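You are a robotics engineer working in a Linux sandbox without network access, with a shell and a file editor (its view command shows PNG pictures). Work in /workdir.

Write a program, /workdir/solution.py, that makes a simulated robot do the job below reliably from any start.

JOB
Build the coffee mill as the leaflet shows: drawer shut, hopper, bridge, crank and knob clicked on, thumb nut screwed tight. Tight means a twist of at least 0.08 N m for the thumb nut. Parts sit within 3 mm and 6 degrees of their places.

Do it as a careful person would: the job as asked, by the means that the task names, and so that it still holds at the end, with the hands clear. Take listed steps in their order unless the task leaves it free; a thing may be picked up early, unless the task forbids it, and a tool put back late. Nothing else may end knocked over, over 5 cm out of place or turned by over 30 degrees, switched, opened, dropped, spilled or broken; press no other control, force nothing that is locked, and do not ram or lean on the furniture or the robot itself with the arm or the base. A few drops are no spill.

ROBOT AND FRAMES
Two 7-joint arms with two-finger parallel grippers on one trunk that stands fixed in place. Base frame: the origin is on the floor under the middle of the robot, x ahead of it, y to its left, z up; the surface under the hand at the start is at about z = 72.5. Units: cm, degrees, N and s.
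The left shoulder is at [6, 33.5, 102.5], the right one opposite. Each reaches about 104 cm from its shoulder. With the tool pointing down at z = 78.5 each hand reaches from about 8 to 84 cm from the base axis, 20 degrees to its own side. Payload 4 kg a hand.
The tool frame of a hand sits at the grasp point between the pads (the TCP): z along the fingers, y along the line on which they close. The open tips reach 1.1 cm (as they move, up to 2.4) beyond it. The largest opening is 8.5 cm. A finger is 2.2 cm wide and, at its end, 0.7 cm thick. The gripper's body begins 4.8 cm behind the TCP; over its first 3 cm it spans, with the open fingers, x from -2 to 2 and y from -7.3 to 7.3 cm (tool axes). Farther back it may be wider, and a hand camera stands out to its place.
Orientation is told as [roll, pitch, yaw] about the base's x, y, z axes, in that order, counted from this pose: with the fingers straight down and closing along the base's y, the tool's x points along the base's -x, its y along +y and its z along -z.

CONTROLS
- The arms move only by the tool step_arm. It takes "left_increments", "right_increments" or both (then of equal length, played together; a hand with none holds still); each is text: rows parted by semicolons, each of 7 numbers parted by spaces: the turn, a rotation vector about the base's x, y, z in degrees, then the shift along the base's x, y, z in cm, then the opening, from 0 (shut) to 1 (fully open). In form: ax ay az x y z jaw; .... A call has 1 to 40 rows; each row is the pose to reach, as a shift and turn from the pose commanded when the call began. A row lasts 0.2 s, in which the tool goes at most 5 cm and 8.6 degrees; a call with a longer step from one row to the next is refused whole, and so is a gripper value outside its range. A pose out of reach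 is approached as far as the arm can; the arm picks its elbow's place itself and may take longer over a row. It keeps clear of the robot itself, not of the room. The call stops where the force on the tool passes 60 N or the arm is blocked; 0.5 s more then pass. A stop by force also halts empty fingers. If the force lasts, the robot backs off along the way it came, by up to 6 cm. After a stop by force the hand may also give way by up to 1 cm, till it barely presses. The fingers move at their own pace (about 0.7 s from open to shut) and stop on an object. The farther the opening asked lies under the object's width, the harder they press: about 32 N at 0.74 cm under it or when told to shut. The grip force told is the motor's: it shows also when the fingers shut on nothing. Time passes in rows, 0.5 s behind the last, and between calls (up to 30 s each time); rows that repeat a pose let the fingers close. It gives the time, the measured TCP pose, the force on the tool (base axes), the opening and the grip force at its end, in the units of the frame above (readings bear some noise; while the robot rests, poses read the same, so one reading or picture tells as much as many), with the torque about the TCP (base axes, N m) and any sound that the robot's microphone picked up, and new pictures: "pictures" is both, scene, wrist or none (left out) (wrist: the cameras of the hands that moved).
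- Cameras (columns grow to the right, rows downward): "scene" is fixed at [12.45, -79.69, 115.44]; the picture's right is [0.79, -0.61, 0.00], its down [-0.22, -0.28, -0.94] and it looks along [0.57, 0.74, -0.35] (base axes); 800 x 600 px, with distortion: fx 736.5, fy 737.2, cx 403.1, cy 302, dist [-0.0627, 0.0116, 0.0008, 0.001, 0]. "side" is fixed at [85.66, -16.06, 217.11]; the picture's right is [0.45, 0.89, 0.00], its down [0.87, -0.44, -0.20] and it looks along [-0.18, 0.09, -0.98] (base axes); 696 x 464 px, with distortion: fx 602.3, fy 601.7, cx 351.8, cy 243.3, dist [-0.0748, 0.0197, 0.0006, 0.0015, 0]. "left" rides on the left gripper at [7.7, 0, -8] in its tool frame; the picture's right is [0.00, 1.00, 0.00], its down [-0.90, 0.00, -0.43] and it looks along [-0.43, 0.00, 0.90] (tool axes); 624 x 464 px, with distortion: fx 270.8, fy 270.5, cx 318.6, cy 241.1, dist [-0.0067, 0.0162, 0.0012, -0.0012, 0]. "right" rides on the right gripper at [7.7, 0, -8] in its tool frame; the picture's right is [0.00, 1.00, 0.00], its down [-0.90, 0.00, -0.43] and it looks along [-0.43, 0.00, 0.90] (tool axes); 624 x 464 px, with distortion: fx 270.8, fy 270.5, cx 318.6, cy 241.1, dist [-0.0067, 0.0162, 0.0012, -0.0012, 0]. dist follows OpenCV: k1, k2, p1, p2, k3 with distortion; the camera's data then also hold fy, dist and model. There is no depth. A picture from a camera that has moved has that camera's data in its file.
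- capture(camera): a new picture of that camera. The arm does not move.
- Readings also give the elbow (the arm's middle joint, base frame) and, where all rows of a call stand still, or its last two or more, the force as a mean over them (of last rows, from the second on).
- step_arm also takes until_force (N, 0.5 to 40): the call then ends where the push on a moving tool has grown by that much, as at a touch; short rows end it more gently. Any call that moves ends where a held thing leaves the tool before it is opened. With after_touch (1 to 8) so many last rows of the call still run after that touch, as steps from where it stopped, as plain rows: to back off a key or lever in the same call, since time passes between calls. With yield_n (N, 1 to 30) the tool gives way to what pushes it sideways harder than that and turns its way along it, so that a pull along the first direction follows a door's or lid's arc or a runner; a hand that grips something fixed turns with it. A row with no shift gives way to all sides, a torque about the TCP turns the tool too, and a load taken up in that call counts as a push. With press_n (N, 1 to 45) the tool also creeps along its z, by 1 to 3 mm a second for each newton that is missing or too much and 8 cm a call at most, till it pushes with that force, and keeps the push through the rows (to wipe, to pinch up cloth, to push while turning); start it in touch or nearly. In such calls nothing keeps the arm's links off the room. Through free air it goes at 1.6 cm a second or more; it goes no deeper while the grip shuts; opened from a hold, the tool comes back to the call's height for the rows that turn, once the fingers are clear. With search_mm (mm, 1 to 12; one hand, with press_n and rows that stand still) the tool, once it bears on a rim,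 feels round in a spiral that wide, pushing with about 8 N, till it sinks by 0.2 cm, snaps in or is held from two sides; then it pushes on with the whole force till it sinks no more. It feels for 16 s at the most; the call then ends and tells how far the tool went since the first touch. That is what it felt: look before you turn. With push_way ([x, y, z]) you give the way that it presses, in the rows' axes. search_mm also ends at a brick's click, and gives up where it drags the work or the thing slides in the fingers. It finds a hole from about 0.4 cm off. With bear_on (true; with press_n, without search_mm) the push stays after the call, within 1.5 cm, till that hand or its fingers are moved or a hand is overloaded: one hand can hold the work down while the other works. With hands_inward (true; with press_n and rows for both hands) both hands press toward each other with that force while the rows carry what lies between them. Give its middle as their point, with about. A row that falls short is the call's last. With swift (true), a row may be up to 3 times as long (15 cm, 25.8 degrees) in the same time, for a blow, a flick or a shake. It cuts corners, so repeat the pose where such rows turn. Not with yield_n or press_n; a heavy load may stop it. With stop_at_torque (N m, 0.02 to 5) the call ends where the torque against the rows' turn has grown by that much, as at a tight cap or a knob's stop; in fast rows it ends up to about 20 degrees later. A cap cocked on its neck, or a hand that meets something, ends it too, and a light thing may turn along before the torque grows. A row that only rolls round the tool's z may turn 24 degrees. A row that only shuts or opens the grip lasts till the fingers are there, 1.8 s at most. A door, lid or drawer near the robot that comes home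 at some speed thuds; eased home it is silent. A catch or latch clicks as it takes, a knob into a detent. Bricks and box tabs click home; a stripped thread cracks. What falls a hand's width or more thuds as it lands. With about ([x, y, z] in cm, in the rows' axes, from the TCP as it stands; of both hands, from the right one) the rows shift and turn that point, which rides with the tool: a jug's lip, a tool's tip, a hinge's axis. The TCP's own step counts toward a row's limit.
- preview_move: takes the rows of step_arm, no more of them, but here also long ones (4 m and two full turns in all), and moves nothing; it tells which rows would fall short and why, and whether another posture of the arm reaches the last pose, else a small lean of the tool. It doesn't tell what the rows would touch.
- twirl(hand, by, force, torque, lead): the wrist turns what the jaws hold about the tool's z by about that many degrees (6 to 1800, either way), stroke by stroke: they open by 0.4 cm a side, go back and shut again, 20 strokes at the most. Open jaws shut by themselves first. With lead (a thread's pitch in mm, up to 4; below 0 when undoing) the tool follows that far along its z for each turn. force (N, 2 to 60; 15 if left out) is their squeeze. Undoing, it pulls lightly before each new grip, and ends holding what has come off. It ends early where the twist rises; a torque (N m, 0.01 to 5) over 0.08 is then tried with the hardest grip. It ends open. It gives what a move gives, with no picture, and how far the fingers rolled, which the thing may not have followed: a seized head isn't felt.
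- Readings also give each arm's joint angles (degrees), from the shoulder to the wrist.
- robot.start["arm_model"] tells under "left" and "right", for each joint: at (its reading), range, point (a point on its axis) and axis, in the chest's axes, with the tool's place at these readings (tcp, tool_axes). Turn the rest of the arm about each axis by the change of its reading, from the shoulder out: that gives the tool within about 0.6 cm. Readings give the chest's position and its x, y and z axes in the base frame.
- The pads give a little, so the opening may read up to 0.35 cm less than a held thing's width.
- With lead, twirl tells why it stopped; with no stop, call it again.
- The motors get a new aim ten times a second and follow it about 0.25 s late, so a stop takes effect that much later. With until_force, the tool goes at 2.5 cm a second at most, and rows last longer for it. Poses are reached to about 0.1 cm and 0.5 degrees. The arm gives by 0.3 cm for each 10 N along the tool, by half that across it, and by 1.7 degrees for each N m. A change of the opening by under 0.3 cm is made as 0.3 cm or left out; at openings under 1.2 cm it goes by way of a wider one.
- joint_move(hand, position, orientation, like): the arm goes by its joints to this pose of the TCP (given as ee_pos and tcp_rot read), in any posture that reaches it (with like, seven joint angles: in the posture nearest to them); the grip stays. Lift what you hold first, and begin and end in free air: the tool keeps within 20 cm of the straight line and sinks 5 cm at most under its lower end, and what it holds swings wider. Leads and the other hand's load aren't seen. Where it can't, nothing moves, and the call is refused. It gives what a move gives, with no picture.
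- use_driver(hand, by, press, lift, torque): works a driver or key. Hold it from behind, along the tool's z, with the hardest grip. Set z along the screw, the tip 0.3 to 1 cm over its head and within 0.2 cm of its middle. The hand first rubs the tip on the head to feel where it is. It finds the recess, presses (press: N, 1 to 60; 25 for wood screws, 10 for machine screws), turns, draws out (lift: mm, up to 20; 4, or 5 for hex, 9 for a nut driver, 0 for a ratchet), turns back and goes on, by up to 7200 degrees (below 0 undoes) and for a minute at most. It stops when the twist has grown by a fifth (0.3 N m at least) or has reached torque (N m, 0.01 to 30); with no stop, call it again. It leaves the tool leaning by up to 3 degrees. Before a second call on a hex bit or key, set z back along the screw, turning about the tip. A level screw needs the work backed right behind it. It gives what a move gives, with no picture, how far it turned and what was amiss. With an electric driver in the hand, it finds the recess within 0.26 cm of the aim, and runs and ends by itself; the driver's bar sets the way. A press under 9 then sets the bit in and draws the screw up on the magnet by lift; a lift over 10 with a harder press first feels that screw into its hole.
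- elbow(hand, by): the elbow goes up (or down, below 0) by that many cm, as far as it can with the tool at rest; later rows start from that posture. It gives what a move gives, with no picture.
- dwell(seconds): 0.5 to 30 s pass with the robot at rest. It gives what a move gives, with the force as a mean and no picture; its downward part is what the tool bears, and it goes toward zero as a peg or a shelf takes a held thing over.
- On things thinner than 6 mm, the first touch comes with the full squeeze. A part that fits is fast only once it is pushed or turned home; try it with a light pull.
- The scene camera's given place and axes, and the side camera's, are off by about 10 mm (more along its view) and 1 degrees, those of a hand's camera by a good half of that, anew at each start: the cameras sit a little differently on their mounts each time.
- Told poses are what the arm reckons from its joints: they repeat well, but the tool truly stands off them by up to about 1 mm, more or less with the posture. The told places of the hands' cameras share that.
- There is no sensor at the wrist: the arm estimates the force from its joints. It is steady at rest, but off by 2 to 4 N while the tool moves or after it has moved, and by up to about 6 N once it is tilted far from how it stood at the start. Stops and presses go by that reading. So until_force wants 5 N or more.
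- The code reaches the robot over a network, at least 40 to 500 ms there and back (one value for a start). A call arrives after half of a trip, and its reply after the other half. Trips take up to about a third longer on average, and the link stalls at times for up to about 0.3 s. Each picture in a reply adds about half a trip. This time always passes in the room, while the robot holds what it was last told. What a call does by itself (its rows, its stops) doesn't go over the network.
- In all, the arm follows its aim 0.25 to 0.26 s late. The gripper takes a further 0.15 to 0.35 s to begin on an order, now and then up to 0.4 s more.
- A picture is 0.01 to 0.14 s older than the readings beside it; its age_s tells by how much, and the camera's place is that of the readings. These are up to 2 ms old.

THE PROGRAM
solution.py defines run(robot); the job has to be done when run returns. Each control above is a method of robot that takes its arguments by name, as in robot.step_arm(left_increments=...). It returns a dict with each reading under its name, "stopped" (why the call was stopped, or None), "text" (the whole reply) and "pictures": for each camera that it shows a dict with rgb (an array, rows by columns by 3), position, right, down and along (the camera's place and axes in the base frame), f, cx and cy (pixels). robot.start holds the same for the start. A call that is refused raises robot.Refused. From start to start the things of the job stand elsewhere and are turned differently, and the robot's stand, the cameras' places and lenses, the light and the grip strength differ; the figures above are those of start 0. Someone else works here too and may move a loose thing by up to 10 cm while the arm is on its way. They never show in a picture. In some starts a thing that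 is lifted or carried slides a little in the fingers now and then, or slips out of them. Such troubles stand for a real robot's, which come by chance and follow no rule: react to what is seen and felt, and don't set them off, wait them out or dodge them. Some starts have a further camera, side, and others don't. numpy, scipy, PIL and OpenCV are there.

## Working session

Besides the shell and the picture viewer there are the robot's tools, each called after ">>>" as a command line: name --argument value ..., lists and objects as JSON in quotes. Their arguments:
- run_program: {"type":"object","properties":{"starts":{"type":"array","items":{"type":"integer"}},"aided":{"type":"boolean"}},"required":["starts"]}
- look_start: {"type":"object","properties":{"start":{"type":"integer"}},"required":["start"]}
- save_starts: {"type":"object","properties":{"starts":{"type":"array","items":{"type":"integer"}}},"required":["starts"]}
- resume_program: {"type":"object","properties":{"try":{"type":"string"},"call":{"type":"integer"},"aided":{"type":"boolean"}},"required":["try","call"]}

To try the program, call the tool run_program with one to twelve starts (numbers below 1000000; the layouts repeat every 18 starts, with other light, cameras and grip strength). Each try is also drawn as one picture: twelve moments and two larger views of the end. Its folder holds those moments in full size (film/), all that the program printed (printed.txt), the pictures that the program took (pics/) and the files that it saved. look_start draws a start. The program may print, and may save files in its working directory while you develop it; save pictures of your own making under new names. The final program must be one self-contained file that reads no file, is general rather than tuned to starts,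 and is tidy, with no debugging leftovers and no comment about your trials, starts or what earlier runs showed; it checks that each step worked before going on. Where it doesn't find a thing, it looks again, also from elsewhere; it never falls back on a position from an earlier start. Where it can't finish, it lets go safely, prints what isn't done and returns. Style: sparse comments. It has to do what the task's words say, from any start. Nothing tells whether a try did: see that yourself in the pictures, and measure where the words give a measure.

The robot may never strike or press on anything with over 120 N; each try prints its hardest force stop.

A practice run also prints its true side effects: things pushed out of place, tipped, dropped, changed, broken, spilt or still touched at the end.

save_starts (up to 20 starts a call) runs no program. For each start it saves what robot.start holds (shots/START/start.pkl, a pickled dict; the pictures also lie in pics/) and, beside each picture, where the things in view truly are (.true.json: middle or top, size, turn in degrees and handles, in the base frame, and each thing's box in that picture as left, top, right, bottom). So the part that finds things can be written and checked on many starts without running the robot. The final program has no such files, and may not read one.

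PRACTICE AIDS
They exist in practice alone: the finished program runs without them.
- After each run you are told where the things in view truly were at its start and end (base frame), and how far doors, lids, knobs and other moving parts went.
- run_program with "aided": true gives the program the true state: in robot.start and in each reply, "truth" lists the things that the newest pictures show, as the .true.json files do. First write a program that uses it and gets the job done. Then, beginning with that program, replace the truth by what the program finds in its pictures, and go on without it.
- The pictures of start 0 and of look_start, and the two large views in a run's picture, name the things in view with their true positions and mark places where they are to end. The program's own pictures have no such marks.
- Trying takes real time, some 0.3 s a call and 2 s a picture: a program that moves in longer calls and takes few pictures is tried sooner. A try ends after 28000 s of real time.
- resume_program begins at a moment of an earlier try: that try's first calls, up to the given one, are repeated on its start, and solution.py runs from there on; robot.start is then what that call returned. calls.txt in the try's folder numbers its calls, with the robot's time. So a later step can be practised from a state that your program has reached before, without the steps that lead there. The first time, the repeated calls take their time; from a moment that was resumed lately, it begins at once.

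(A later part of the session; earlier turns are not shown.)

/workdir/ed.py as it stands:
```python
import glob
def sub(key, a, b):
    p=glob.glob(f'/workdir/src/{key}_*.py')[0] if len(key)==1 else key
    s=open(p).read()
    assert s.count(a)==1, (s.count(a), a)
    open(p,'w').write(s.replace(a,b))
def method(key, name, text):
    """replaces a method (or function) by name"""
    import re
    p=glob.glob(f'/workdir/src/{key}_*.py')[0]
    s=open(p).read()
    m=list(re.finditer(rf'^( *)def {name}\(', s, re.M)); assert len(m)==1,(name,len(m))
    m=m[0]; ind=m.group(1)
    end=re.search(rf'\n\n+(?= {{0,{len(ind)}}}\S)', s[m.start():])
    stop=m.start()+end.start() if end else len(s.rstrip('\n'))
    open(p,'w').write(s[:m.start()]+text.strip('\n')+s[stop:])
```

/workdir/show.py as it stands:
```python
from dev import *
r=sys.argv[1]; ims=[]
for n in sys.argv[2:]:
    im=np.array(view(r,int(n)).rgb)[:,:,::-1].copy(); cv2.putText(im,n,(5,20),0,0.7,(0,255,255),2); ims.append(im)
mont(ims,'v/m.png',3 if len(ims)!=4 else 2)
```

```bash
cd /workdir; cat src/f_job.py
```

```text
from e_robot import *


# ---------------------------------------------------------------- the job

SURE = 0.45
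WHOLE_TABLE = grid(np.arange(30, 90, 10), np.arange(-55, 60, 10))


class Job:
    def __init__(self, robot):
        self.link = Link(robot)
        self.parts = make_parts()
        self.case, self.drawer, self.ring, self.spindle, self.hopper, self.bridge, self.collar, self.crank, self.nut, self.knob = self.parts
        self.scene = Scene(self.parts)
        self.left, self.right = self.hands = [Hand(self.link, name, self.scene) for name in ("left", "right")]
        self.mill, self.done = [self.case], []
        self.chance, self.boldness = np.random.default_rng(0), 0.0

    def other(self, hand):
        return self.right if hand is self.left else self.left

    def use(self, hand):
        self.other(hand).park()
        return hand

    def nearer(self, point):
        return self.left if point[1] > self.case.pose.p[1] / 2 else self.right

    # ------------------------------------------------------------ looking

    def overview(self):
        views = []
        for hand in sorted(self.hands, key=lambda h: h.parked):
            self.use(hand)
            for x, y in ((42, 36), (58, 36), (60, 12), (42, 12)):
                hand.travel(tool_pose((x, hand.side * y, TABLE + 25.5)))
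                views.append(hand.look())
        return views

    def take_stock(self):
        views = self.overview()
        for thing in self.parts + self.scene.boards:
            thing.pose = None
        for thing in self.scene.boards + [self.case]:
            tiles = self.scene.centre() + grid(span(10, 10), span(10, 10)) if thing is self.case else WHOLE_TABLE
            found = self.scene.detect(thing, views, tiles, thing.rests)
            if not found:
                raise Trouble("the case and the boards were not all seen")
            thing.pose = flat(*found[0][0].p[:2], TABLE, found[0][0].yaw)
        close = self.calibrate(views)
        self.find_front(views + close)
        for thing in self.scene.boards:
            thing.pose = fit(thing.shape, thing.pose, views, LEVEL)
        for part in sorted(self.parts[1:], key=lambda p: -p.shape.radius):
            tiles = WHOLE_TABLE[part.side * (WHOLE_TABLE[:, 1] - self.case.pose.p[1]) > -2]
            found = self.scene.detect(part, views, tiles, part.rests[:1], TABLE + 0.5 * (part is self.spindle))
            part.pose = found[0][0] if found else None
            if part is self.spindle and part.pose:
                self.scene.socket.pose = flat(*part.pose.p[:2], TABLE + 1.0)

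    def calibrate(self, far):
        """Corrects both cameras' mounts from views of the case's lid."""
        seen = []
        for hand in sorted(self.hands, key=lambda h: h.parked):
            views = self.use(hand).survey(self.case.pose @ (0, 0, 8.2), 18, ((2, 0, -22), (0, 0, 0), (6, 90, 0), (0, 90, 22), (0, 180, 0)))
            before, pose = hand.mount.copy(), self.case.pose
            pose = fit(LID, pose, views, LEVEL, (24, 16, 10, 6, 4, 3), calibrate=True)
            pose = fit(LID, pose, views + [view for view in far if view.mount is hand.mount], LEVEL, (12, 8, 5, 3, 2, 2, 1.5, 1.5), calibrate=True)
            if len(views) < 4 or match(LID, pose, views) < 0.45:
                hand.mount[:] = before
                raise Trouble("the case is not where it was seen")
            self.case.pose = pose
            seen += views
        return seen

    def find_front(self, views):
        """Turns the case's pose so that its front is the face with the brass label, or else a face that was not seen."""
        def evidence(pose):
            facing = [view for view in views if unit(view.told.p - pose @ LABEL.mean(0)) @ pose.R[:, 1] < -0.2]
            contrasts = np.array([(view.tint_at(pose @ LABEL) - view.tint_at(pose @ BESIDE_LABEL)) @ (0, -1, 1) for view in facing])
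            return np.nansum(np.minimum(contrasts, 0.8) - 0.25) / (len(facing) + 1)

        self.case.pose = max((self.case.pose @ spin(angle) for angle in self.case.spins(90)), key=evidence)

    def follow_mill(self, views, trust=1.0):
        """Measures the case anew, and moves what is on it along. Returns how far that was."""
        old = self.case.pose
        views = self.scene.open_views(views, old @ (0, 0, 6), [self.case] + [hand.load for hand in self.hands])
        if max(view.clear[view.cells(old @ LID.points)].mean() for view in views) < 0.25:
            return 0.0
        pose = fit(LID, old, views, LEVEL, (8, 5, 3, 2, 1.5))
        if match(LID, pose, views) < 0.35:
            starts = search(LID, [pose @ spin(a) for a in span(45, 5)], grid(span(12, 0.5), span(12, 0.5), [0]), views, 4, 5, 1.5)
            pose, score = best_fit(LID, [pose] + starts, views, LEVEL)
            if score < 0.35:
                raise Trouble("the mill is not where it was")
        shift, twist = pose.p - old.p, wrap(pose.yaw - old.yaw, 90)
        trust = trust if norm(shift) < 0.4 and abs(twist) < 2.5 else 1
        self.case.pose = flat(*(old.p + trust * shift)[:2], TABLE, old.yaw + trust * twist)
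        for part in self.mill[1:]:
            part.pose = self.case.pose @ old.inv() @ part.pose
        return norm(shift) + abs(twist) / 8

    def inspect(self, hand, part, guess):
        middle = guess @ part.shape.middle
        views = self.scene.open_views(hand.survey(middle, 14 + 1.2 * part.shape.radius), middle, [part, self.scene.socket])
        fits = [self.scene.refine(part, guess, views)]
        if guess is not part.pose or fits[0][1] < SURE:
            fits += self.scene.other_rests(part, fits[0][0], views)
        return max(fits, key=lambda found: found[1])

    def guesses(self, part):
        """Places to look for the part: where it was, then round there, then all over the table."""
        if part.pose:
            part.last = part.middle
            yield part.pose
        if part.last is not None:
            centre = np.array([*np.clip(part.last[:2], (30, -55), (80, 55)), TABLE])
            views = self.use(self.nearer(centre)).survey(centre, 33, ((0, 15, 12), (0, 105, 0), (0, 195, 12)))
            for pose, _ in self.scene.detect(part, views, centre[:2] + grid(span(20, 10), span(20, 10)), part.rests)[:2]:
                yield pose
        views = self.overview()
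        for pose, _ in self.scene.detect(part, views, WHOLE_TABLE, part.rests)[:4]:
            yield pose

    def find(self, part):
        best = None, 0.3
        for guess in self.guesses(part):
            try:
                found = self.inspect(self.use(self.nearer(guess @ part.shape.middle)), part, guess)
            except Trouble:
                continue
            best = max(best, found, key=lambda item: item[1])
            if best[1] > SURE:
                break
        part.pose = best[0]
        if not part.pose:
            raise Trouble(f"the {part.name} was not found")

    # ------------------------------------------------------------ picking up and setting down

    def ranked(self, options):
        return sorted(options, key=lambda option: option[0] + self.boldness * self.chance.random())

    def place_for(self, hand, part, hold, grip, places):
        """The easiest of the places for that grip, with its cost. A place is a cost and the part's poses on the way there."""
        best = np.inf, None
        for cost, poses in self.ranked(places):
            tools = [pose @ grip for pose in poses]
            if cost < best[0] and all(hand.room(tool, gap, [part]) > 0 for tool in tools for gap in (hold.width, min(OPEN, hold.width + 1.2))):
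                cost += hand.arm.strain(*tools) + 0.3 * self.scene.exposure(tools[0] @ hand_points(hold.width)[0])
                best = min(best, (cost + self.boldness * self.chance.random(), poses[0]), key=lambda option: option[0])
        return best

    def plan(self, hand, part, places):
        """The easiest hold, grip and place that work together, or None."""
        best = np.inf, None
        grips = [(cost + (180 - tilt) / 30, hold, grip) for cost, hold, grip in part.grips() if (tilt := (part.pose @ grip).tilt) > 85]
        for cost, hold, grip in self.ranked(grips):
            tool = part.pose @ grip
            if cost > best[0] - 1.2:
                break
            if hand.room(tool, hold.width, [part]) <= 0 or any(hand.room(tool.backed(d), hold.opening) <= 0 for d in (0, 1, 2, 4, 6)):
                continue
            cost += hand.arm.strain(tool, tool.backed(5)) + 0.3 * self.scene.exposure(tool @ hand_points(hold.opening)[0])
            cost += 2 * max(0, 0.6 - hand.room(tool.backed(1), hold.opening, [part]))
            if cost < best[0] - 0.4:
                extra, place = self.place_for(hand, part, hold, grip, places(part, hold, grip))
                best = min(best, (cost + extra, (hand, part, hold, grip, place)), key=lambda option: option[0])
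        return best[1]

    def seat_places(self, part, hold, grip):
        outs = hold.drop + part.slack, part.entry + 1.5
        return [(hold.drop, [self.seat(part, out) @ spin(angle) for out in outs]) for angle in part.spins(20)]

    def rest_places(self, part, hold, grip):
        """On a free spot, as nearly upright as the grip allows."""
        spot, lean = Pose(self.scene.free_ground(part)), unit(swing(grip.R[:, 2], -UP))
        return [(tilt / 5, [spot @ spin(angle) @ part.lying(lean * tilt)]) for tilt, angle in grid(np.arange(0, 106, 15), np.arange(0, 360, 30))]

    def pick(self, hand, part, hold, grip):
        tool = part.pose @ grip
        self.use(hand).travel(hand.free_spot(tool, -tool.R[:, 2], hold.opening, 5), hold.opening)
        views = self.scene.open_views([hand.look()], part.middle, [part, self.scene.socket])
        again = fit(part.shape, part.pose, views, LEVEL)
        if match(part.shape, again, views) < 0.2 or norm(again @ part.shape.middle - part.middle) > 0.6:
            raise Trouble(f"the {part.name} has moved")
        hand.run(line(hand.aim, tool.backed(1), 1.2) + line(tool.backed(1), tool, 0.35), until_force=8)
        if norm(hand.at.p - tool.p) > 0.35:
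            raise Trouble(f"the fingers met something on the way to the {part.name}")
        hand.grip(0)
        if abs(hand.gap - hold.width) > min(0.45, 0.7 * hold.width):
            raise Trouble(f"the fingers did not get hold of the {part.name}")
        hand.load, hand.hold, hand.held = part, hold, grip.inv()
        hand.withdraw(UP, 0.7)

    def put_down(self, hand, pose):
        tool = pose @ hand.held.inv()
        hand.travel(hand.free_spot(tool, UP, hand.gap))
        hand.go(tool.raised(-0.05), 0.3, until_force=7)
        hand.release()

    def check_grip(self, hand, views):
        """Measures how far the load has slid down and swung round between the pads."""
        tool = spin(np.degrees(np.arctan2(*hand.at.R[:2, 1]))) @ Pose(R=hand.at.R)
        shape, views, pivot = hand.load.shape, [view.held_at(tool) for view in views], tool @ (0, 0, tip_reach(hand.gap) - 0.6)
        held = fit(shape, tool @ hand.held, views, GRIPPED, (4, 3, 2, 1.5), pivot)
        slid = search(shape, [held.turned((0, a, 0), pivot) for a in span(24, 2)], np.outer(span(1.5, 0.1), UP), views, 2, 3, 0.2)
        other, score = best_fit(shape, [held] + slid, views, GRIPPED, pivot)
        if score < 0.18 - 0.1 * self.boldness:
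            raise Trouble(f"the {hand.load.name} has shifted in the fingers")
        hand.held = tool.inv() @ (other if score > match(shape, held, views) + 0.08 else held)

    # ------------------------------------------------------------ the case

    def bench_cost(self, pose):
        """How poor a place this is for building, with the case's front to the robot."""
        scene, boards = self.scene, self.scene.boards
        foot = pose @ grid(span(6.5, 1.3), span(6.5, 1.3), [0.5])
        lane = pose @ grid(span(4.5, 1.5), np.arange(-20, -6, 1.5), [2.5])
        from_boards = scene.clearance(foot, [thing for thing in scene.things if thing not in boards]).min()
        from_parts = scene.clearance(np.concatenate([foot, lane]), [self.case, *boards]).min()
        if from_boards < 0.3 or from_parts < 1.0:
            return np.inf
        strain = max(hand.arm.strain(tool_pose(pose @ (0, 0, 23), 70 * hand.side)) for hand in self.hands)
        astray = max(0, abs(pose.p[0] - scene.centre()[0] - 2) - 3)
        return 2 * strain + 0.25 * astray + 0.3 * max(0, 1.5 - from_boards) + 0.2 * max(0, 7 - from_parts) + abs(wrap(pose.yaw + 90)) / 40

    def place_case(self):
        case = self.case
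        spots = [flat(x, y, TABLE, -90) for x, y in self.scene.centre() + grid(np.arange(-7.5, 10, 1.5), span(9, 1.5))]
        bench = min(spots, key=self.bench_cost)
        for _ in range(4):
            hand = self.use(self.left if case.pose.p[1] > 0 else self.right)
            views = hand.survey(case.pose @ (0, 0, 8.2), 18, ((2, 0, -22), (0, 90, 0), (0, 180, 0)))
            self.follow_mill(views)
            if abs(wrap(case.pose.yaw + 90)) < 12:
                self.find_front(views)
            if abs(wrap(case.pose.yaw + 90)) < 12 and self.bench_cost(case.pose) <= self.bench_cost(bench) + 0.6:
                return
            plan = self.plan(hand, case, lambda *_: [(0, [bench])]) or self.plan(self.other(hand), case, lambda *_: [(0, [bench])])
            if not plan:
                raise Trouble("the case cannot be taken")
            self.pick(*plan[:4])
            self.put_down(plan[0], bench)
        raise Trouble("the case does not stand right")

    # ------------------------------------------------------------ fitting parts

    def seat(self, part, out=0.0):
        """Where the part belongs, or that far out from there."""
        pose = self.case.pose @ Pose(part.seat + np.multiply(part.way, out))
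        if part in (self.nut, self.knob):
            return flat(*(self.crank.pose @ (part.seat[0], 0, 1.2))[:2], pose.p[2], pose.yaw)
        if part in (self.collar, self.crank) or part is self.bridge and out > 1:
            axis = self.spindle.pose @ (0, 0, min(11, pose.p[2] + 0.5 - self.spindle.pose.p[2]))
            return flat(*axis[:2], pose.p[2], pose.yaw)
        return pose

    def lower(self, hand, part, angle, aside):
        """Brings the held part to its seat, feeling for the way where it catches."""
        def tool(out):
            return self.seat(part, out).moved(aside) @ spin(angle) @ hand.held.inv()

        def out_now():
            return (self.seat(part).inv() @ hand.at @ hand.held).p @ part.way

        end = 4.5 if part is self.drawer else hand.hold.drop - 0.15
        enough = part.slack + hand.hold.drop + 0.4 * (part is self.ring)
        hand.go(tool(part.entry + 0.4), 0.6)
        for _ in range(3):
            rows = [hand.aim]
            for out in [1.8, 0.9, end] if part is self.bridge else [end]:
                if end <= out < out_now():
                    rows += line(rows[-1], tool(out), 0.4 if part is self.drawer else 0.2)
            hand.run(rows, until_force=7)
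            before = out_now()
            if before < enough or part in (self.drawer, self.knob):
                break
            hand.play([hand.aim] * 3, press_n=9, search_mm=4, push_way=[0, 0, -1])
            if not enough < out_now() < before - 0.15:
                break
        return out_now() < enough

    def insert(self, hand, part, angle):
        def above():
            return self.seat(part, part.entry + 1.5) @ spin(angle) @ hand.held.inv()

        for aside in [np.zeros(3)] + [spin(a) @ (0, 0.15, 0) for a in (0, 120, 240)]:
            hand.travel(hand.free_spot(above().moved(np.array([0, 9 * hand.side, 0])), UP, hand.gap, 0))
            views = [hand.look()]
            hand.travel(above())
            views.append(hand.look())
            self.check_grip(hand, views)
            views = [view.without([(part.shape, view.tool @ hand.held)]) for view in views]
            if self.follow_mill(views, 0.5 * (hand.at.tilt > 140)) > 1:
                continue
            if self.lower(hand, part, angle, aside):
                hand.release()
                return self.mill.append(part)
            hand.go(above(), 0.6)
        raise Trouble(f"the {part.name} does not go in")

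    def fetch(self, part):
        """Puts the part on the mill; one that lies badly is first set down in a better way."""
        for _ in range(4):
            self.find(part)
            hands = self.nearer(part.middle), self.other(self.nearer(part.middle))
            plans = ((self.plan(hand, part, places), places) for places in (self.seat_places, self.rest_places) for hand in hands)
            plan, places = next((item for item in plans if item[0]), (None, None))
            if not plan:
                break
            hand, *_, place = plan
            self.pick(*plan[:4])
            if places == self.seat_places:
                self.insert(hand, part, place.yaw - self.seat(part).yaw)
                return hand
            self.put_down(hand, place)
            part.pose, part.last = None, part.middle
        raise Trouble(f"the {part.name} cannot be taken as it lies")

    def set_tips(self, hand, point, gap, yaws):
        """Brings the finger tips straight down to the point."""
        tools = [tool_pose(point + UP * tip_reach(gap), yaw) for yaw in yaws]
        tool = min(tools, key=lambda t: hand.arm.strain(t) + norm(turn_of(t.R @ hand.aim.R.T)) / 200 + 9 * (hand.room(t.raised(0.3), gap) < 0))
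        hand.travel(hand.free_spot(tool, UP, gap), gap)
        hand.go(tool, 0.6, until_force=8)

    def press_home(self, hand, part):
        gap, height = part.snap
        self.set_tips(hand, part.pose @ (0, 0, height) + UP * 0.4, gap, part.pose.yaw + np.arange(0, 360, 180 if part.period else 15))
        for force in (18, 28, 38):
            if not self.link.clicks:
                hand.play([hand.aim] * 7, press_n=force)
        hand.withdraw()
        if not self.link.clicks:
            self.mill.remove(part)
            raise Trouble(f"the {part.name} has not clicked")

    def shut_drawer(self, hand):
        tips = self.drawer.pose @ (0, -2.9 - 1.1 - 0.8, 1.2)
        self.set_tips(hand, tips, 0.0, self.case.pose.yaw + np.array([90, 270]))
        home = self.case.pose @ (0, self.drawer.seat[1] - 2.9 - 1.1 + 0.25, 0)
        hand.go(Pose((*home[:2], hand.aim.p[2]), hand.aim.R), 0.3, until_force=12)
        hand.go(hand.aim.moved(-1.5 * self.case.pose.R[:, 1]), 1.0)
        self.drawer.pose = self.seat(self.drawer)
        hand.withdraw()

    def align_crank(self, hand, tolerance):
        """Turns the crank to where the leaflet shows it."""
        for _ in range(6):
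            if self.measure(self.use(hand), self.crank) > 0.6:
                raise Trouble("the crank was not seen in its place")
            crank = self.crank.pose
            astray = np.clip(wrap(self.case.pose.yaw - crank.yaw), -45, 45)
            if abs(astray) < tolerance:
                return
            self.set_tips(hand, crank @ (3.9, 0, 0.3), 3.0, crank.yaw + np.array([0, 180]))
            hand.grip(1.35)
            hand.run([hand.aim.turned((0, 0, a), crank.p) for a in np.linspace(0, astray, 12)], until_force=8)
            hand.grip(3.0)
            for part in self.mill[self.mill.index(self.crank):]:
                part.pose = part.pose.turned((0, 0, astray), crank.p)
            hand.withdraw()
        raise Trouble("the crank does not turn")

    def screw_nut(self):
        """The right hand bars the crank while the left one turns the nut."""
        self.align_crank(self.left, 12)
        self.left.park()
        bar = (flat(*self.crank.pose.p, self.crank.pose.yaw) @ spin(90) @ tool_pose((-2.1, -7.6, 0), 0, (60, 0, 0))).backed(tip_reach(0))
        self.right.travel(bar.backed(4), 0.0)
        self.right.go(bar, 1.0, until_force=8)
        self.set_tips(self.left, np.array([*self.nut.pose.p[:2], self.seat(self.nut).p[2] + 0.7]), 3.6, [60])
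        for _ in range(5):
            reply = self.left.read(self.link("twirl", hand="left", by=720, force=15, torque=0.15, lead=1.0))
            tight = "torque" in (reply["stopped"] or "")
            if tight:
                break
        self.left.aim, self.left.jaw = self.left.at, self.left.gap
        self.left.withdraw()
        self.right.go(self.right.aim.moved(-0.5 * self.crank.pose.R[:, 1]).backed(4), 1.0)
        if not tight:
            raise Trouble("the nut is not tight")

    def measure(self, hand, part):
        """Looks at the mill and tells how far the part is from its seat; infinite if it is not there."""
        angles = ((0, 0, -20), (0, 40, -10)) if part is self.drawer else ((0, 15, 0), (0, 115, 0))
        views = hand.survey(self.seat(part) @ (0, 0, part.shape.high[2]), 19, angles)
        self.follow_mill(views)
        if part in (self.spindle, self.hopper, self.bridge, self.collar):
            self.spindle.pose, score = self.measure_lean(views)
        if part is not self.spindle:
            shape = {self.drawer: PULL, self.ring: RING.piece(2, 1.9, 4)}.get(part, part.shape)
            views = [view.without([(LID, self.case.pose)] * (part is self.drawer)) for view in views]
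            seat, outs = self.seat(part), np.outer(np.arange(0, part.slack + 0.3, 0.1), self.case.pose.R @ part.way)
            starts = search(shape, [seat @ spin(a) for a in {self.crank: span(180, 2), self.bridge: span(20, 2)}.get(part, [0])], outs, views, 2, 3, 0.3)
            part.pose, score = best_fit(shape, starts + [seat], views, SLIDING if part is self.drawer else SEATED)
        askew = part.pose.tilt > 10 or part is self.bridge and abs(wrap(part.pose.yaw - self.case.pose.yaw, 180)) > 6
        return norm(part.pose.p - self.seat(part).p) if score > 0.28 and not askew else np.inf

    def measure_lean(self, views):
        foot = self.case.pose @ Pose(self.spindle.seat)
        shape = TIP if self.bridge in self.mill else SHAFT
        most = 1.5 if self.bridge in self.mill else 6
        leaning = [foot.turned((a, b, 0), foot.p) for a, b in grid(span(most, most / 4), span(most, most / 4))]
        starts = search(shape, leaning, np.zeros((1, 3)), views, 2, 3, 0.2)
        return best_fit(shape, [foot] + starts, views, (0.01, 0.01, 0.01, 3, 3, 0.1), foot.p)

    def mount(self, part):
        if self.boldness:
            self.follow_mill(self.use(self.nearer(part.middle if part.pose else part.last)).survey(self.case.middle, 32))
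        hand = self.use(self.fetch(part) if part not in self.mill else self.left if part.side > 0 else self.right)
        if self.measure(hand, part) > part.slack + 0.1 and not self.link.clicks:
            self.mill.remove(part)
            raise Trouble(f"the {part.name} is not in its place")
        if part is self.drawer:
            self.shut_drawer(hand)
        elif part is self.nut:
            self.screw_nut()
        elif part.snap and not self.link.clicks:
            self.press_home(hand, part)
        else:
            return
        if self.measure(self.use(hand), part) > 0.25 and not part.snap:
            raise Trouble(f"the {part.name} is not home")
        if part is self.nut:
            self.measure(hand, self.crank)

    # ------------------------------------------------------------ the whole

    def recover(self):
        for hand in self.hands:
            part = hand.load
            if part:
                place = part.pose
                if part.middle[2] > TABLE + 7.5:
                    place = self.place_for(hand, part, hand.hold, hand.held.inv(), self.rest_places(part, hand.hold, hand.held.inv()))[1] or place
                self.put_down(hand, place)
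            elif not hand.parked and hand.room(hand.aim) < 1.0:
                hand.grip(min(OPEN, hand.gap + 1.5))
                hand.withdraw()

    def persist(self, step, *args, tries=7):
        for attempt in range(tries):
            self.boldness = 0.4 * attempt
            try:
                self.recover()
                step(*args)
                return True
            except Trouble as trouble:
                print(f"Trouble: {trouble}.")
        return False

    def stand_clear(self):
        for hand in self.hands:
            hand.park()

    def build(self):
        if self.persist(self.take_stock, tries=3) and self.persist(self.place_case):
            for part in [part for part in self.parts[1:] if part not in self.done]:
                self.link.clicks = 0
                if not self.persist(self.mount, part):
                    break
                self.done.append(part)
            else:
                self.persist(self.align_crank, self.right, 3, tries=2)
        self.persist(self.stand_clear, tries=2)
        missing = [part.name for part in self.parts[1:] if part not in self.done]
        print("Not done: " + ", ".join(missing) if missing else "The coffee mill is built.")


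def run(robot):
    Job(robot).build()
```

```bash
cd /workdir; cat dev.py devtail.py lg.sh sm.py show.py ed.py | head -220; python sm.py 35:57
```

```text
import sys; sys.path[:0]=['/workdir/src','/workdir']
import pickle,glob,time
from f_job import *
from mont import mont
np.set_printoptions(precision=2,suppress=True,linewidth=200)
TRUE={'case':'coffee mill case','drawer':'grounds drawer','ring':'burr ring','spindle':'burr spindle','hopper':'bean hopper','bridge':'bearing bridge','collar':'notched collar','crank':'mill crank','nut':'thumb nut','knob':'crank knob'}
PARTS={p.name:p for p in make_parts()}
def rundir(r):
    r=str(r).split(':'); return sorted(glob.glob(f'/workdir/runs/{int(r[0]):03d}_start'+(r[1] if len(r)>1 else '*')))[0]
def state(r,name='drawer'): return pickle.load(open(f'{rundir(r)}/state_{name}.pkl','rb'))
def view(r,n,gap=None,src=None):
    d=pickle.load(open(f'{rundir(r)}/p{n:03d}.pkl','rb')); h,P=list(d['pictures'].items())[0]
    m=state(src or r)['hands'][h=='right'][0]
    v=View(P,m.copy(),gap if gap is not None else d['gap'] or 8.5); v.rgb=P['rgb']; v.truth={t['name']:t for t in d.get('truth') or []}; v.n=n; return v
def draw(v,items,half=None,out=450,centre=None,mask=True):
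    if items or centre is not None:
        px=v.project(items[0][1]@items[0][0].points) if items else None
        c=(px.min(0)+px.max(0))/2 if centre is None else v.project(np.array(centre))
        h=half or max(px.max(0)-px.min(0))*0.6+4
    else: c,h=np.array([312,232]),312
    if half==312: c=np.array([312,232])
    s=out/(2*h)
    M=np.array([[s,0,out/2-s*c[0]],[0,s,out/2-s*c[1]]])
    im=cv2.warpAffine(np.ascontiguousarray(v.rgb[:,:,::-1]),M,(out,out),flags=cv2.INTER_CUBIC)
    im=(255*(im/255.)**0.7).astype(np.uint8)
    if mask:
        m=cv2.warpAffine(v.clear,M,(out,out))>0.5
        cs,_=cv2.findContours(m.astype(np.uint8),cv2.RETR_LIST,cv2.CHAIN_APPROX_NONE); cv2.drawContours(im,cs,-1,(255,128,0),1)
    for shape,pose in items:
        idx,outer,px,n=v.outline(shape,pose)
        for q,o in zip(np.clip(px*s+M[:,2],-99,9999),outer):
            cv2.circle(im,(int(q[0]*16),int(q[1]*16)),16,(0,0,255) if o else (255,255,0),-1,cv2.LINE_AA,4)
    return im
def pf(v): return f"<{v.p[0]:.2f} {v.p[1]:.2f} {v.p[2]:.2f} y{v.yaw:.1f} t{v.tilt:.1f}>"
import pickle, time, traceback, os
RESUME = None
HOOK = None
LOG = open("log.txt", "w", buffering=1)
DEPTH = [0]
STATE = {"n": 0, "truth": {}, "t": 0}
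TRUE = {'case':'coffee mill case','drawer':'grounds drawer','ring':'burr ring','spindle':'burr spindle','hopper':'bean hopper','bridge':'bearing bridge','collar':'notched collar','crank':'mill crank','nut':'thumb nut','knob':'crank knob'}


def err(part, pose):
    t = STATE["truth"].get(TRUE[part.name])
    if not t or pose is None:
        return ""
    return " " + fmt(np.round(pose @ part.shape.middle - t["centre"], 2)) + f" tilt {pose.tilt:.0f}/{t['tilt']}"


def log(*a):
    LOG.write("  " * DEPTH[0] + " ".join(str(x) for x in a) + "\n")


def fmt(v):
    if isinstance(v, Pose):
        return f"<{v.p[0]:.2f} {v.p[1]:.2f} {v.p[2]:.2f} y{v.yaw:.1f} t{v.tilt:.1f}>"
    if isinstance(v, (Part, Hand)):
        return v.name
    if isinstance(v, View):
        return f"V{getattr(v, 'n', '')}"
    if isinstance(v, (list, tuple)):
        return "[" + " ".join(fmt(x) for x in v[:5]) + ("..]" if len(v) > 5 else "]")
    if isinstance(v, np.ndarray):
        return str(np.round(v, 2).tolist()) if v.size < 8 else "arr"
    if isinstance(v, (float, np.floating)):
        return f"{v:.2f}"
    if isinstance(v, Hold):
        return f"H{v.width}"
    if callable(v):
        return v.__name__
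    if isinstance(v, (Shape, Thing)):
        return type(v).__name__
    return str(v)[:60]


class Proxy:
    def __init__(self, robot, start):
        self._r, self.start, self.Refused = robot, start, robot.Refused

    def __getattr__(self, name):
        f = getattr(self._r, name)

        def call(**kw):
            STATE["n"] += 1
            n = STATE["n"]
            hand = kw.get("hand") or kw.get("camera") or ("left" if "left_increments" in kw else "right")
            short = {k: (v.count(";") + 1 if k.endswith("increments") else v) for k, v in kw.items() if k not in ("hand", "camera", "like", "orientation", "position")}
            try:
                r = f(**kw)
            except Exception as e:
                log(f"#{n} {name} {short} REFUSED {e}")
                raise
            STATE["t"] = r.get("t") or STATE["t"]
            if r.get(hand + "_finger_gap") is not None:
                STATE[hand] = r[hand + "_finger_gap"]
            if r.get("truth"):
                for item in r["truth"]:
                    STATE["truth"][item.get("name")] = item
            if r.get("pictures"):
                pickle.dump({"pictures": r["pictures"], "truth": r.get("truth"), "gap": STATE.get(hand)}, open(f"p{n:03d}.pkl", "wb"))
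            notes = [l for l in r["text"].split("\n") if any(w in l for w in ("heard", "left the tool", "out of reach", "rolled", "felt", "since the first", "sank", "went"))]
            if name == "capture":
                log(f"#{n} capture {hand} t={r.get('t')}", *notes)
            else:
                log(f"#{n} {name} {hand} {list(short.values())[0] if name == 'step_arm' else ''} {[(k, v) for k, v in short.items() if not k.endswith('increments')] or ''} t={r.get('t')}",
                    r.get(hand + "_ee_pos"), r.get(hand + "_tcp_rot"), "F", r.get(hand + "_wrist_force"), "gap", r.get(hand + "_finger_gap"),
                    ("STOP " + r["stopped"]) if r.get("stopped") else "", *notes)
            return r
        return call


def trace(cls, name):
    f = getattr(cls, name)

    def wrapped(self, *a, **k):
        log(f"> {name}", *(fmt(x) for x in a))
        DEPTH[0] += 1
        t0 = time.process_time()
        held0 = a[0].held if name == "check_grip" else None
        try:
            r = f(self, *a, **k)
        except Trouble as e:
            DEPTH[0] -= 1
            log(f"! {name}: {e}")
            raise
        DEPTH[0] -= 1
        extra = ""
        part = next((x for x in a if isinstance(x, Part)), None)
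        if part is not None and part.pose is not None:
            extra = "pose " + fmt(part.pose)
        if name == "check_grip":
            h = a[0]
            tool = a[1][-1].tool
            extra = f"CG {h.load.name} moved " + fmt(h.held @ h.load.shape.middle - held0 @ h.load.shape.middle) + " turned " + fmt(swing(held0.R[:, 2], h.held.R[:, 2])) + " ERR" + err(h.load, tool @ h.held) + " NOM" + err(h.load, tool @ held0)
        if name == "measure":
            extra += " seat " + fmt(self.seat(part)) + " ERR" + err(part, part.pose)
        if name == "find":
            extra += " ERR" + err(part, part.pose)
        if name in ("calibrate", "find_front", "follow_mill"):
            extra = "case " + fmt(self.case.pose) + (" mounts " + " ".join(fmt(h.mount) for h in self.hands) if name == "calibrate" else "")
        if name == "take_stock":
            extra = " ".join(p.name + fmt(p.pose) for p in self.parts)
        log(f"< {name}", fmt(r) if r is not None else "", extra, f"cpu {time.process_time() - t0:.1f}")
        return r
    setattr(cls, name, wrapped)


for _n in [n for n in vars(Job) if not n.startswith("_") and callable(vars(Job)[n]) and n not in ("use", "nearer", "ranked", "seat", "bench_cost", "guesses", "build", "persist", "other", "place_for", "seat_places", "rest_places")]:
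    trace(Job, _n)

_view_init = View.__init__


def _numbered(self, *a, **k):
    _view_init(self, *a, **k)
    self.n = STATE["n"]


View.__init__ = _numbered
_best_fit = best_fit


def best_fit(*a, **k):
    r = _best_fit(*a, **k)
    log("best_fit", fmt(r[0]), fmt(r[1]))
    return r


_mount = Job.mount


def _saving(self, part):
    if not os.path.exists(f"state_{part.name}.pkl"):
        state = {"n": STATE["n"], "start": {k: self.link.robot.start[k] for k in ("arm_model", "chest position", "chest axes")},
                 "poses": [t.pose and (t.pose.p, t.pose.R) for t in self.scene.things], "mill": [p.name for p in self.mill], "done": [p.name for p in self.done],
                 "hands": [(h.mount.copy(), h.offset.copy(), h.parked, (h.aim.p, h.aim.R), h.jaw) for h in self.hands]}
        pickle.dump(state, open(f"state_{part.name}.pkl", "wb"))
        log(f"STATE {part.name} at call {STATE['n']}")
    return _mount(self, part)


Job.mount = _saving


def run(robot):
    start = dict(robot.start)
    if RESUME:
        state = pickle.load(open(RESUME, "rb"))
        start.update(state["start"])
        STATE["n"] = state["n"]
    job = Job(Proxy(robot, start))
    if RESUME:
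        for thing, pose in zip(job.scene.things, state["poses"]):
            thing.pose = pose and Pose(*pose)
        job.mill = [p for p in job.parts if p.name in state["mill"]]
        job.done = [p for p in job.parts if p.name in state["done"]]
        for h, (m, o, parked, aim, jaw) in zip(job.hands, state["hands"]):
            h.mount[:], h.offset, h.parked, h.aim, h.jaw = m, o, parked, Pose(*aim), jaw
        job.take_stock = job.place_case = lambda: None
    try:
        if HOOK:
            exec(open(HOOK).read(), globals(), {"job": job})
        else:
            job.build()
    except Exception:
        log(traceback.format_exc())
        print(traceback.format_exc()[-1200:])
    print("calls", STATE["n"], "t", STATE["t"], "cpu", round(time.process_time()))
#!/bin/bash
# lg.sh run from to
d=$(ls -d runs/${1/:/_start}* | head -1)
grep -v -E "capture|^ *> (inspect|find|fetch|follow_mill|check_grip|measure_lean|plan|pick|lower|set_tips)|< (find|fetch|pick|set_tips|measure_lean|mount|recover|press_home)" $d/log.txt | sed -n "/${2:-take_stock}/,/${3:-XXXX}/p" | sed 's/step_arm //; s/  */ /g; s/ cpu [0-9.]*//; s/ t=[0-9.]*//; s/until_force/uf/; s/, / /g' | cut -c1-${4:-190}
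import sys,re,glob
for d in [d for r in sys.argv[1:] if r[0].isdigit() for d in sorted(glob.glob(f'/workdir/runs/{int(r.split(":")[0]):03d}_start'+(r.split(":")[1] if ":" in r else "*")))]:
    print('==',d.split('/')[-1])
    n=0; last=''
    for l in open(d+'/log.txt'):
        l=l.strip()
        m=re.match(r'#(\d+)',l)
== 035_start57
  #112 step_arm left 16  t=301.4  3.09 STOP stopped in row 11 (left hand): the held thing left the tool; the commanded pose is now the measured one hear
  112 ! insert: the ring slipped out of the fingers
  273 ! fetch: the crank cannot be taken as it lies
  281 ! fetch: the crank cannot be taken as it lies
  289 ! fetch: the crank cannot be taken as it lies
  297 ! fetch: the crank cannot be taken as it lies
  305 ! fetch: the crank cannot be taken as it lies
  313 ! fetch: the crank cannot be taken as it lies
  321 ! fetch: the crank cannot be taken as it lies
```

View /workdir/start0/pics/000_side.png

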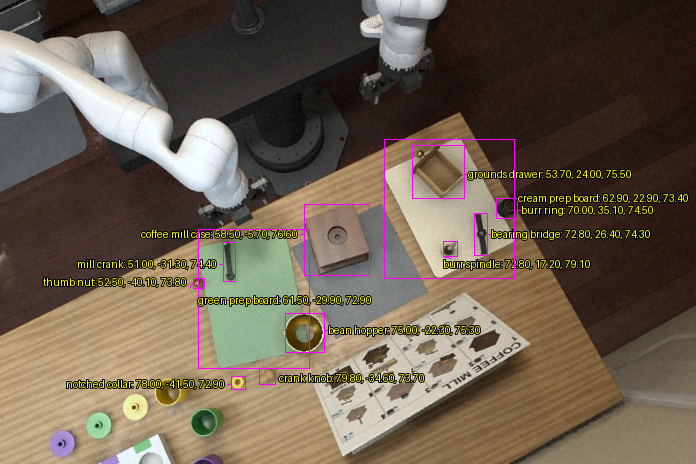

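```bash
cd /workdir; grep -n "STATE" runs/035_start57/log.txt; awk '/STATE crank/{f=1} f' runs/035_start57/log.txt | head -40 | cut -c1-220; python show.py 35:57 272 273
```

```text
96:STATE drawer at call 67
169:STATE ring at call 101
267:STATE spindle at call 146
322:STATE hopper at call 169
405:STATE bridge at call 207
487:STATE collar at call 244
545:STATE crank at call 269
STATE crank at call 269
> mount crank
  > fetch crank
    > find crank
      > inspect right crank <71.19 -25.45 72.43 y-82.4 t1.5>
        #270 step_arm right 7  t=638.8 [70.78, -28.82, 83.46] [-0.1, 0.2, -15.0] F [0.0, 1.4, 1.8] gap 8.52 
        #271 capture right t=None
        #272 step_arm right 17  t=643.8 [72.31, -28.39, 83.54] [-0.2, -0.3, -135.3] F [0.4, 0.3, 2.0] gap 8.52 
        #273 capture right t=None
        best_fit <71.21 -25.50 72.60 y-83.0 t0.6> 0.69
      < inspect [<71.24 -25.50 72.50 y-83.1 t0.0> 0.69] pose <71.19 -25.45 72.43 y-82.4 t1.5> cpu 0.9
    < find  pose <71.24 -25.50 72.50 y-83.1 t0.0> ERR [0.09, -0.14, 0.0] tilt 0/0 cpu 0.9
    > plan right crank seat_places
    < plan  pose <71.24 -25.50 72.50 y-83.1 t0.0> cpu 0.3
    > plan left crank seat_places
    < plan  pose <71.24 -25.50 72.50 y-83.1 t0.0> cpu 0.3
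    > plan right crank rest_places
    < plan  pose <71.24 -25.50 72.50 y-83.1 t0.0> cpu 0.3
    > plan left crank rest_places
    < plan  pose <71.24 -25.50 72.50 y-83.1 t0.0> cpu 0.3
  ! fetch: the crank cannot be taken as it lies
! mount: the crank cannot be taken as it lies
> recover
< recover   cpu 0.0
> mount crank
  #274 step_arm right 8  t=649.3 [60.31, -7.27, 97.46] [0.2, 0.1, -134.9] F [-0.8, -0.1, 1.2] gap 8.52 
  #275 capture right t=None
  #276 step_arm right 16  t=654.0 [50.14, -10.08, 97.54] [0.1, 0.0, -15.3] F [-0.4, -0.5, 2.2] gap 8.52 
  #277 capture right t=None
  > follow_mill [V275 V277]
  < follow_mill 0.04 case <55.80 -11.75 72.50 y-89.8 t0.0> cpu 0.0
  > fetch crank
    > find crank
      > inspect right crank <71.24 -25.50 72.50 y-83.1 t0.0>
        #278 step_arm right 8  t=657.5 [70.79, -28.84, 83.62] [0.0, 0.1, -14.8] F [0.3, -1.3, 1.5] gap 8.52 
        #279 capture right t=None
        #280 step_arm right 17  t=662.6 [72.29, -28.47, 83.62] [0.0, 0.1, -135.2] F [0.4, -0.2, 1.7] gap 8.52 
        #281 capture right t=None
        best_fit <71.20 -25.50 72.57 y-82.9 t0.6> 0.68
      < inspect [<71.21 -25.50 72.50 y-82.9 t0.0> 0.68] pose <71.24 -25.50 72.50 y-83.1 t0.0> cpu 0.8Traceback (most recent call last):
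  File "/workdir/show.py", line 4, in <module>
    im=np.array(view(r,int(n)).rgb)[:,:,::-1].copy(); cv2.putText(im,n,(5,20),0,0.7,(0,255,255),2); ims.append(im)
                ~~~~^^^^^^^^^^
  File "/workdir/dev.py", line 12, in view
    d=pickle.load(open(f'{rundir(r)}/p{n:03d}.pkl','rb')); h,P=list(d['pictures'].items())[0]
                  ~~~~^^^^^^^^^^^^^^^^^^^^^^^^^^^^^^^^^^
FileNotFoundError: [Errno 2] No such file or directory: '/workdir/runs/035_start57/p272.pkl'
```

View /workdir/v/m.png

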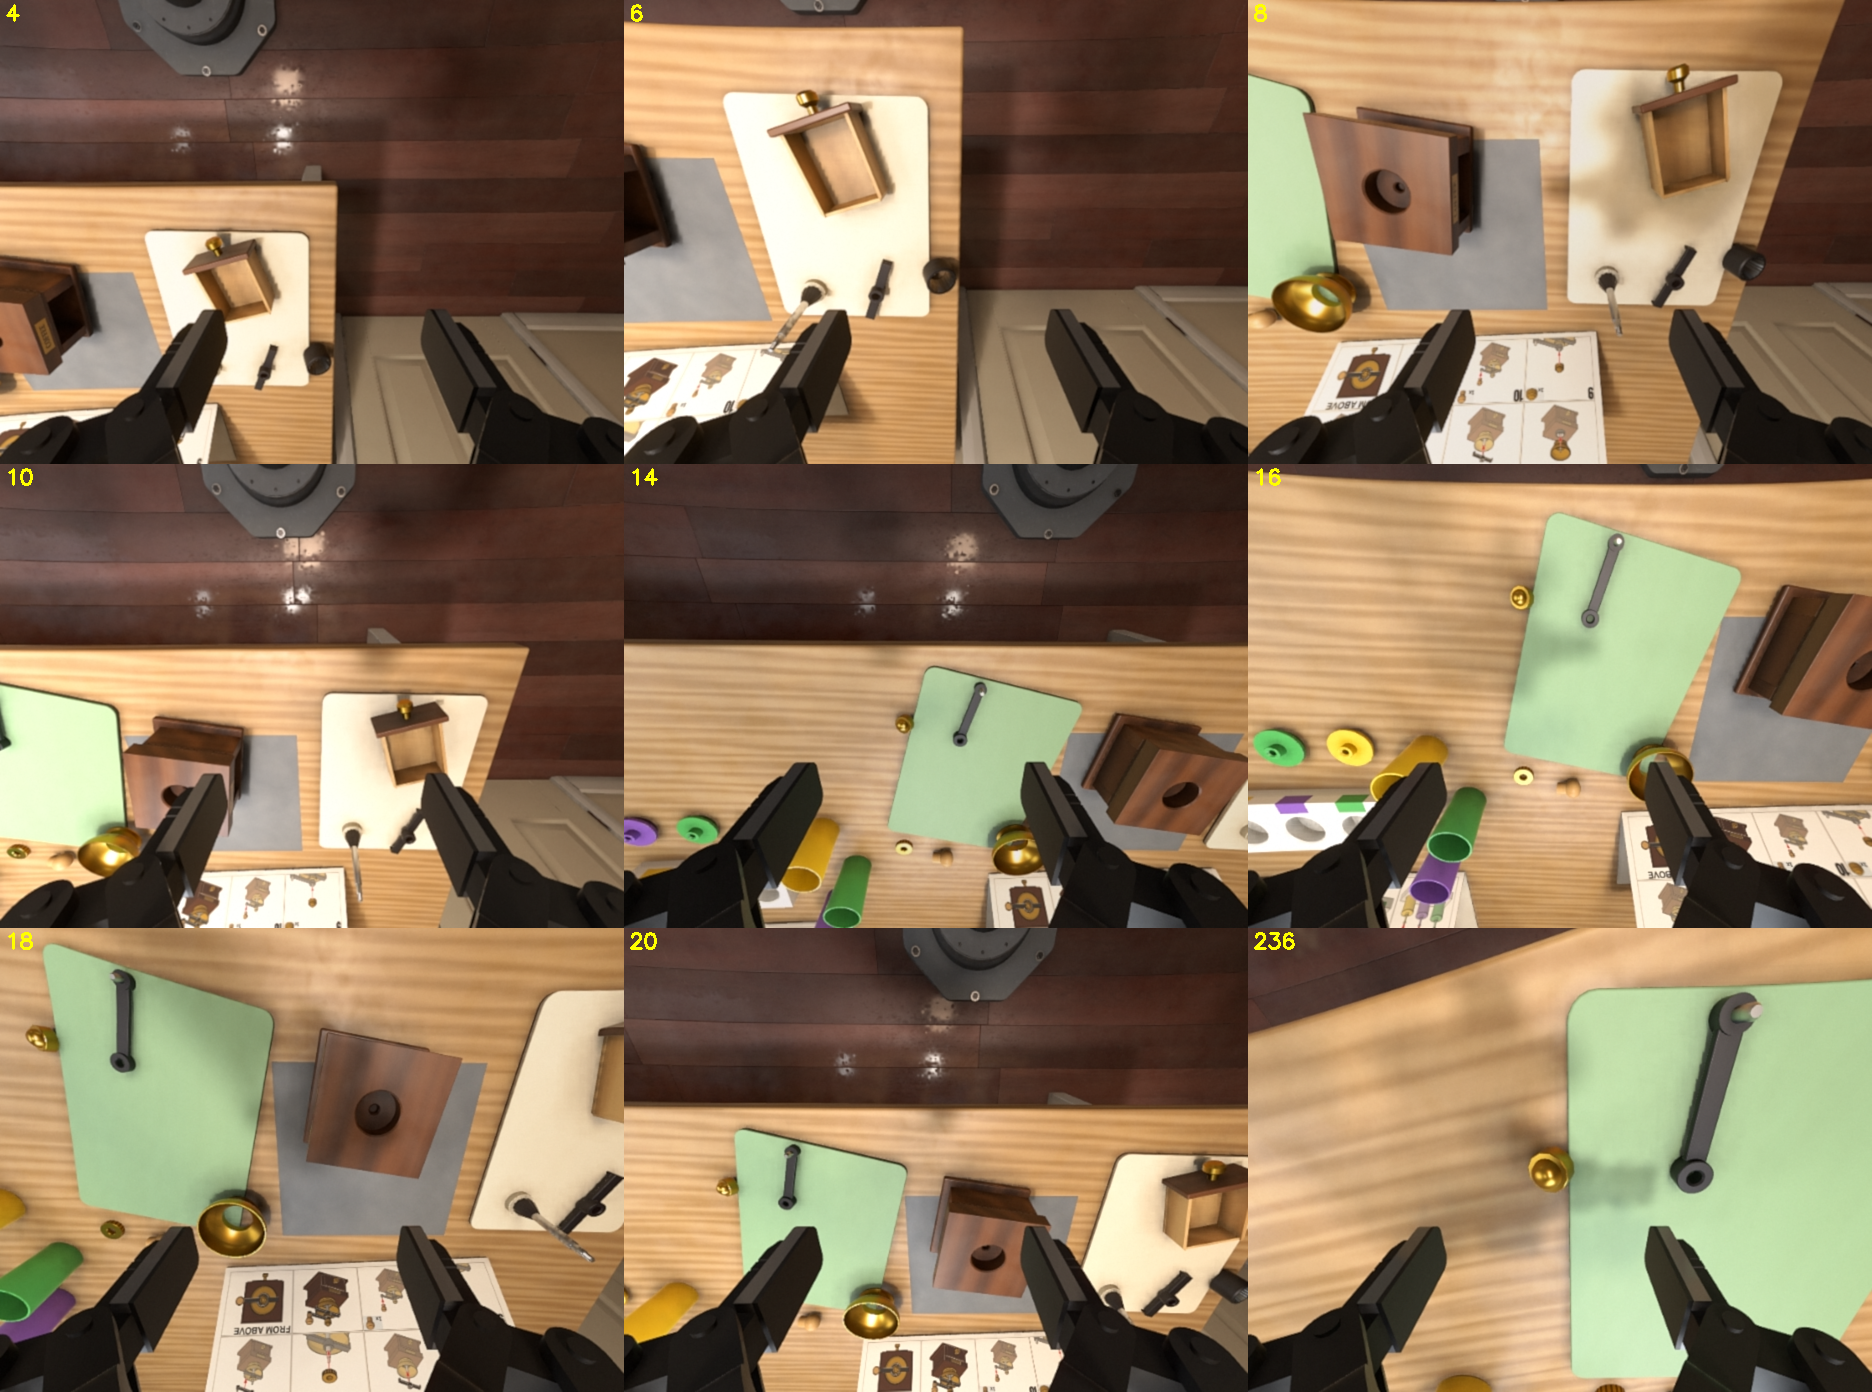

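```bash
cd /workdir; python show.py 35:57 271 273
```

```text
(no output)
```

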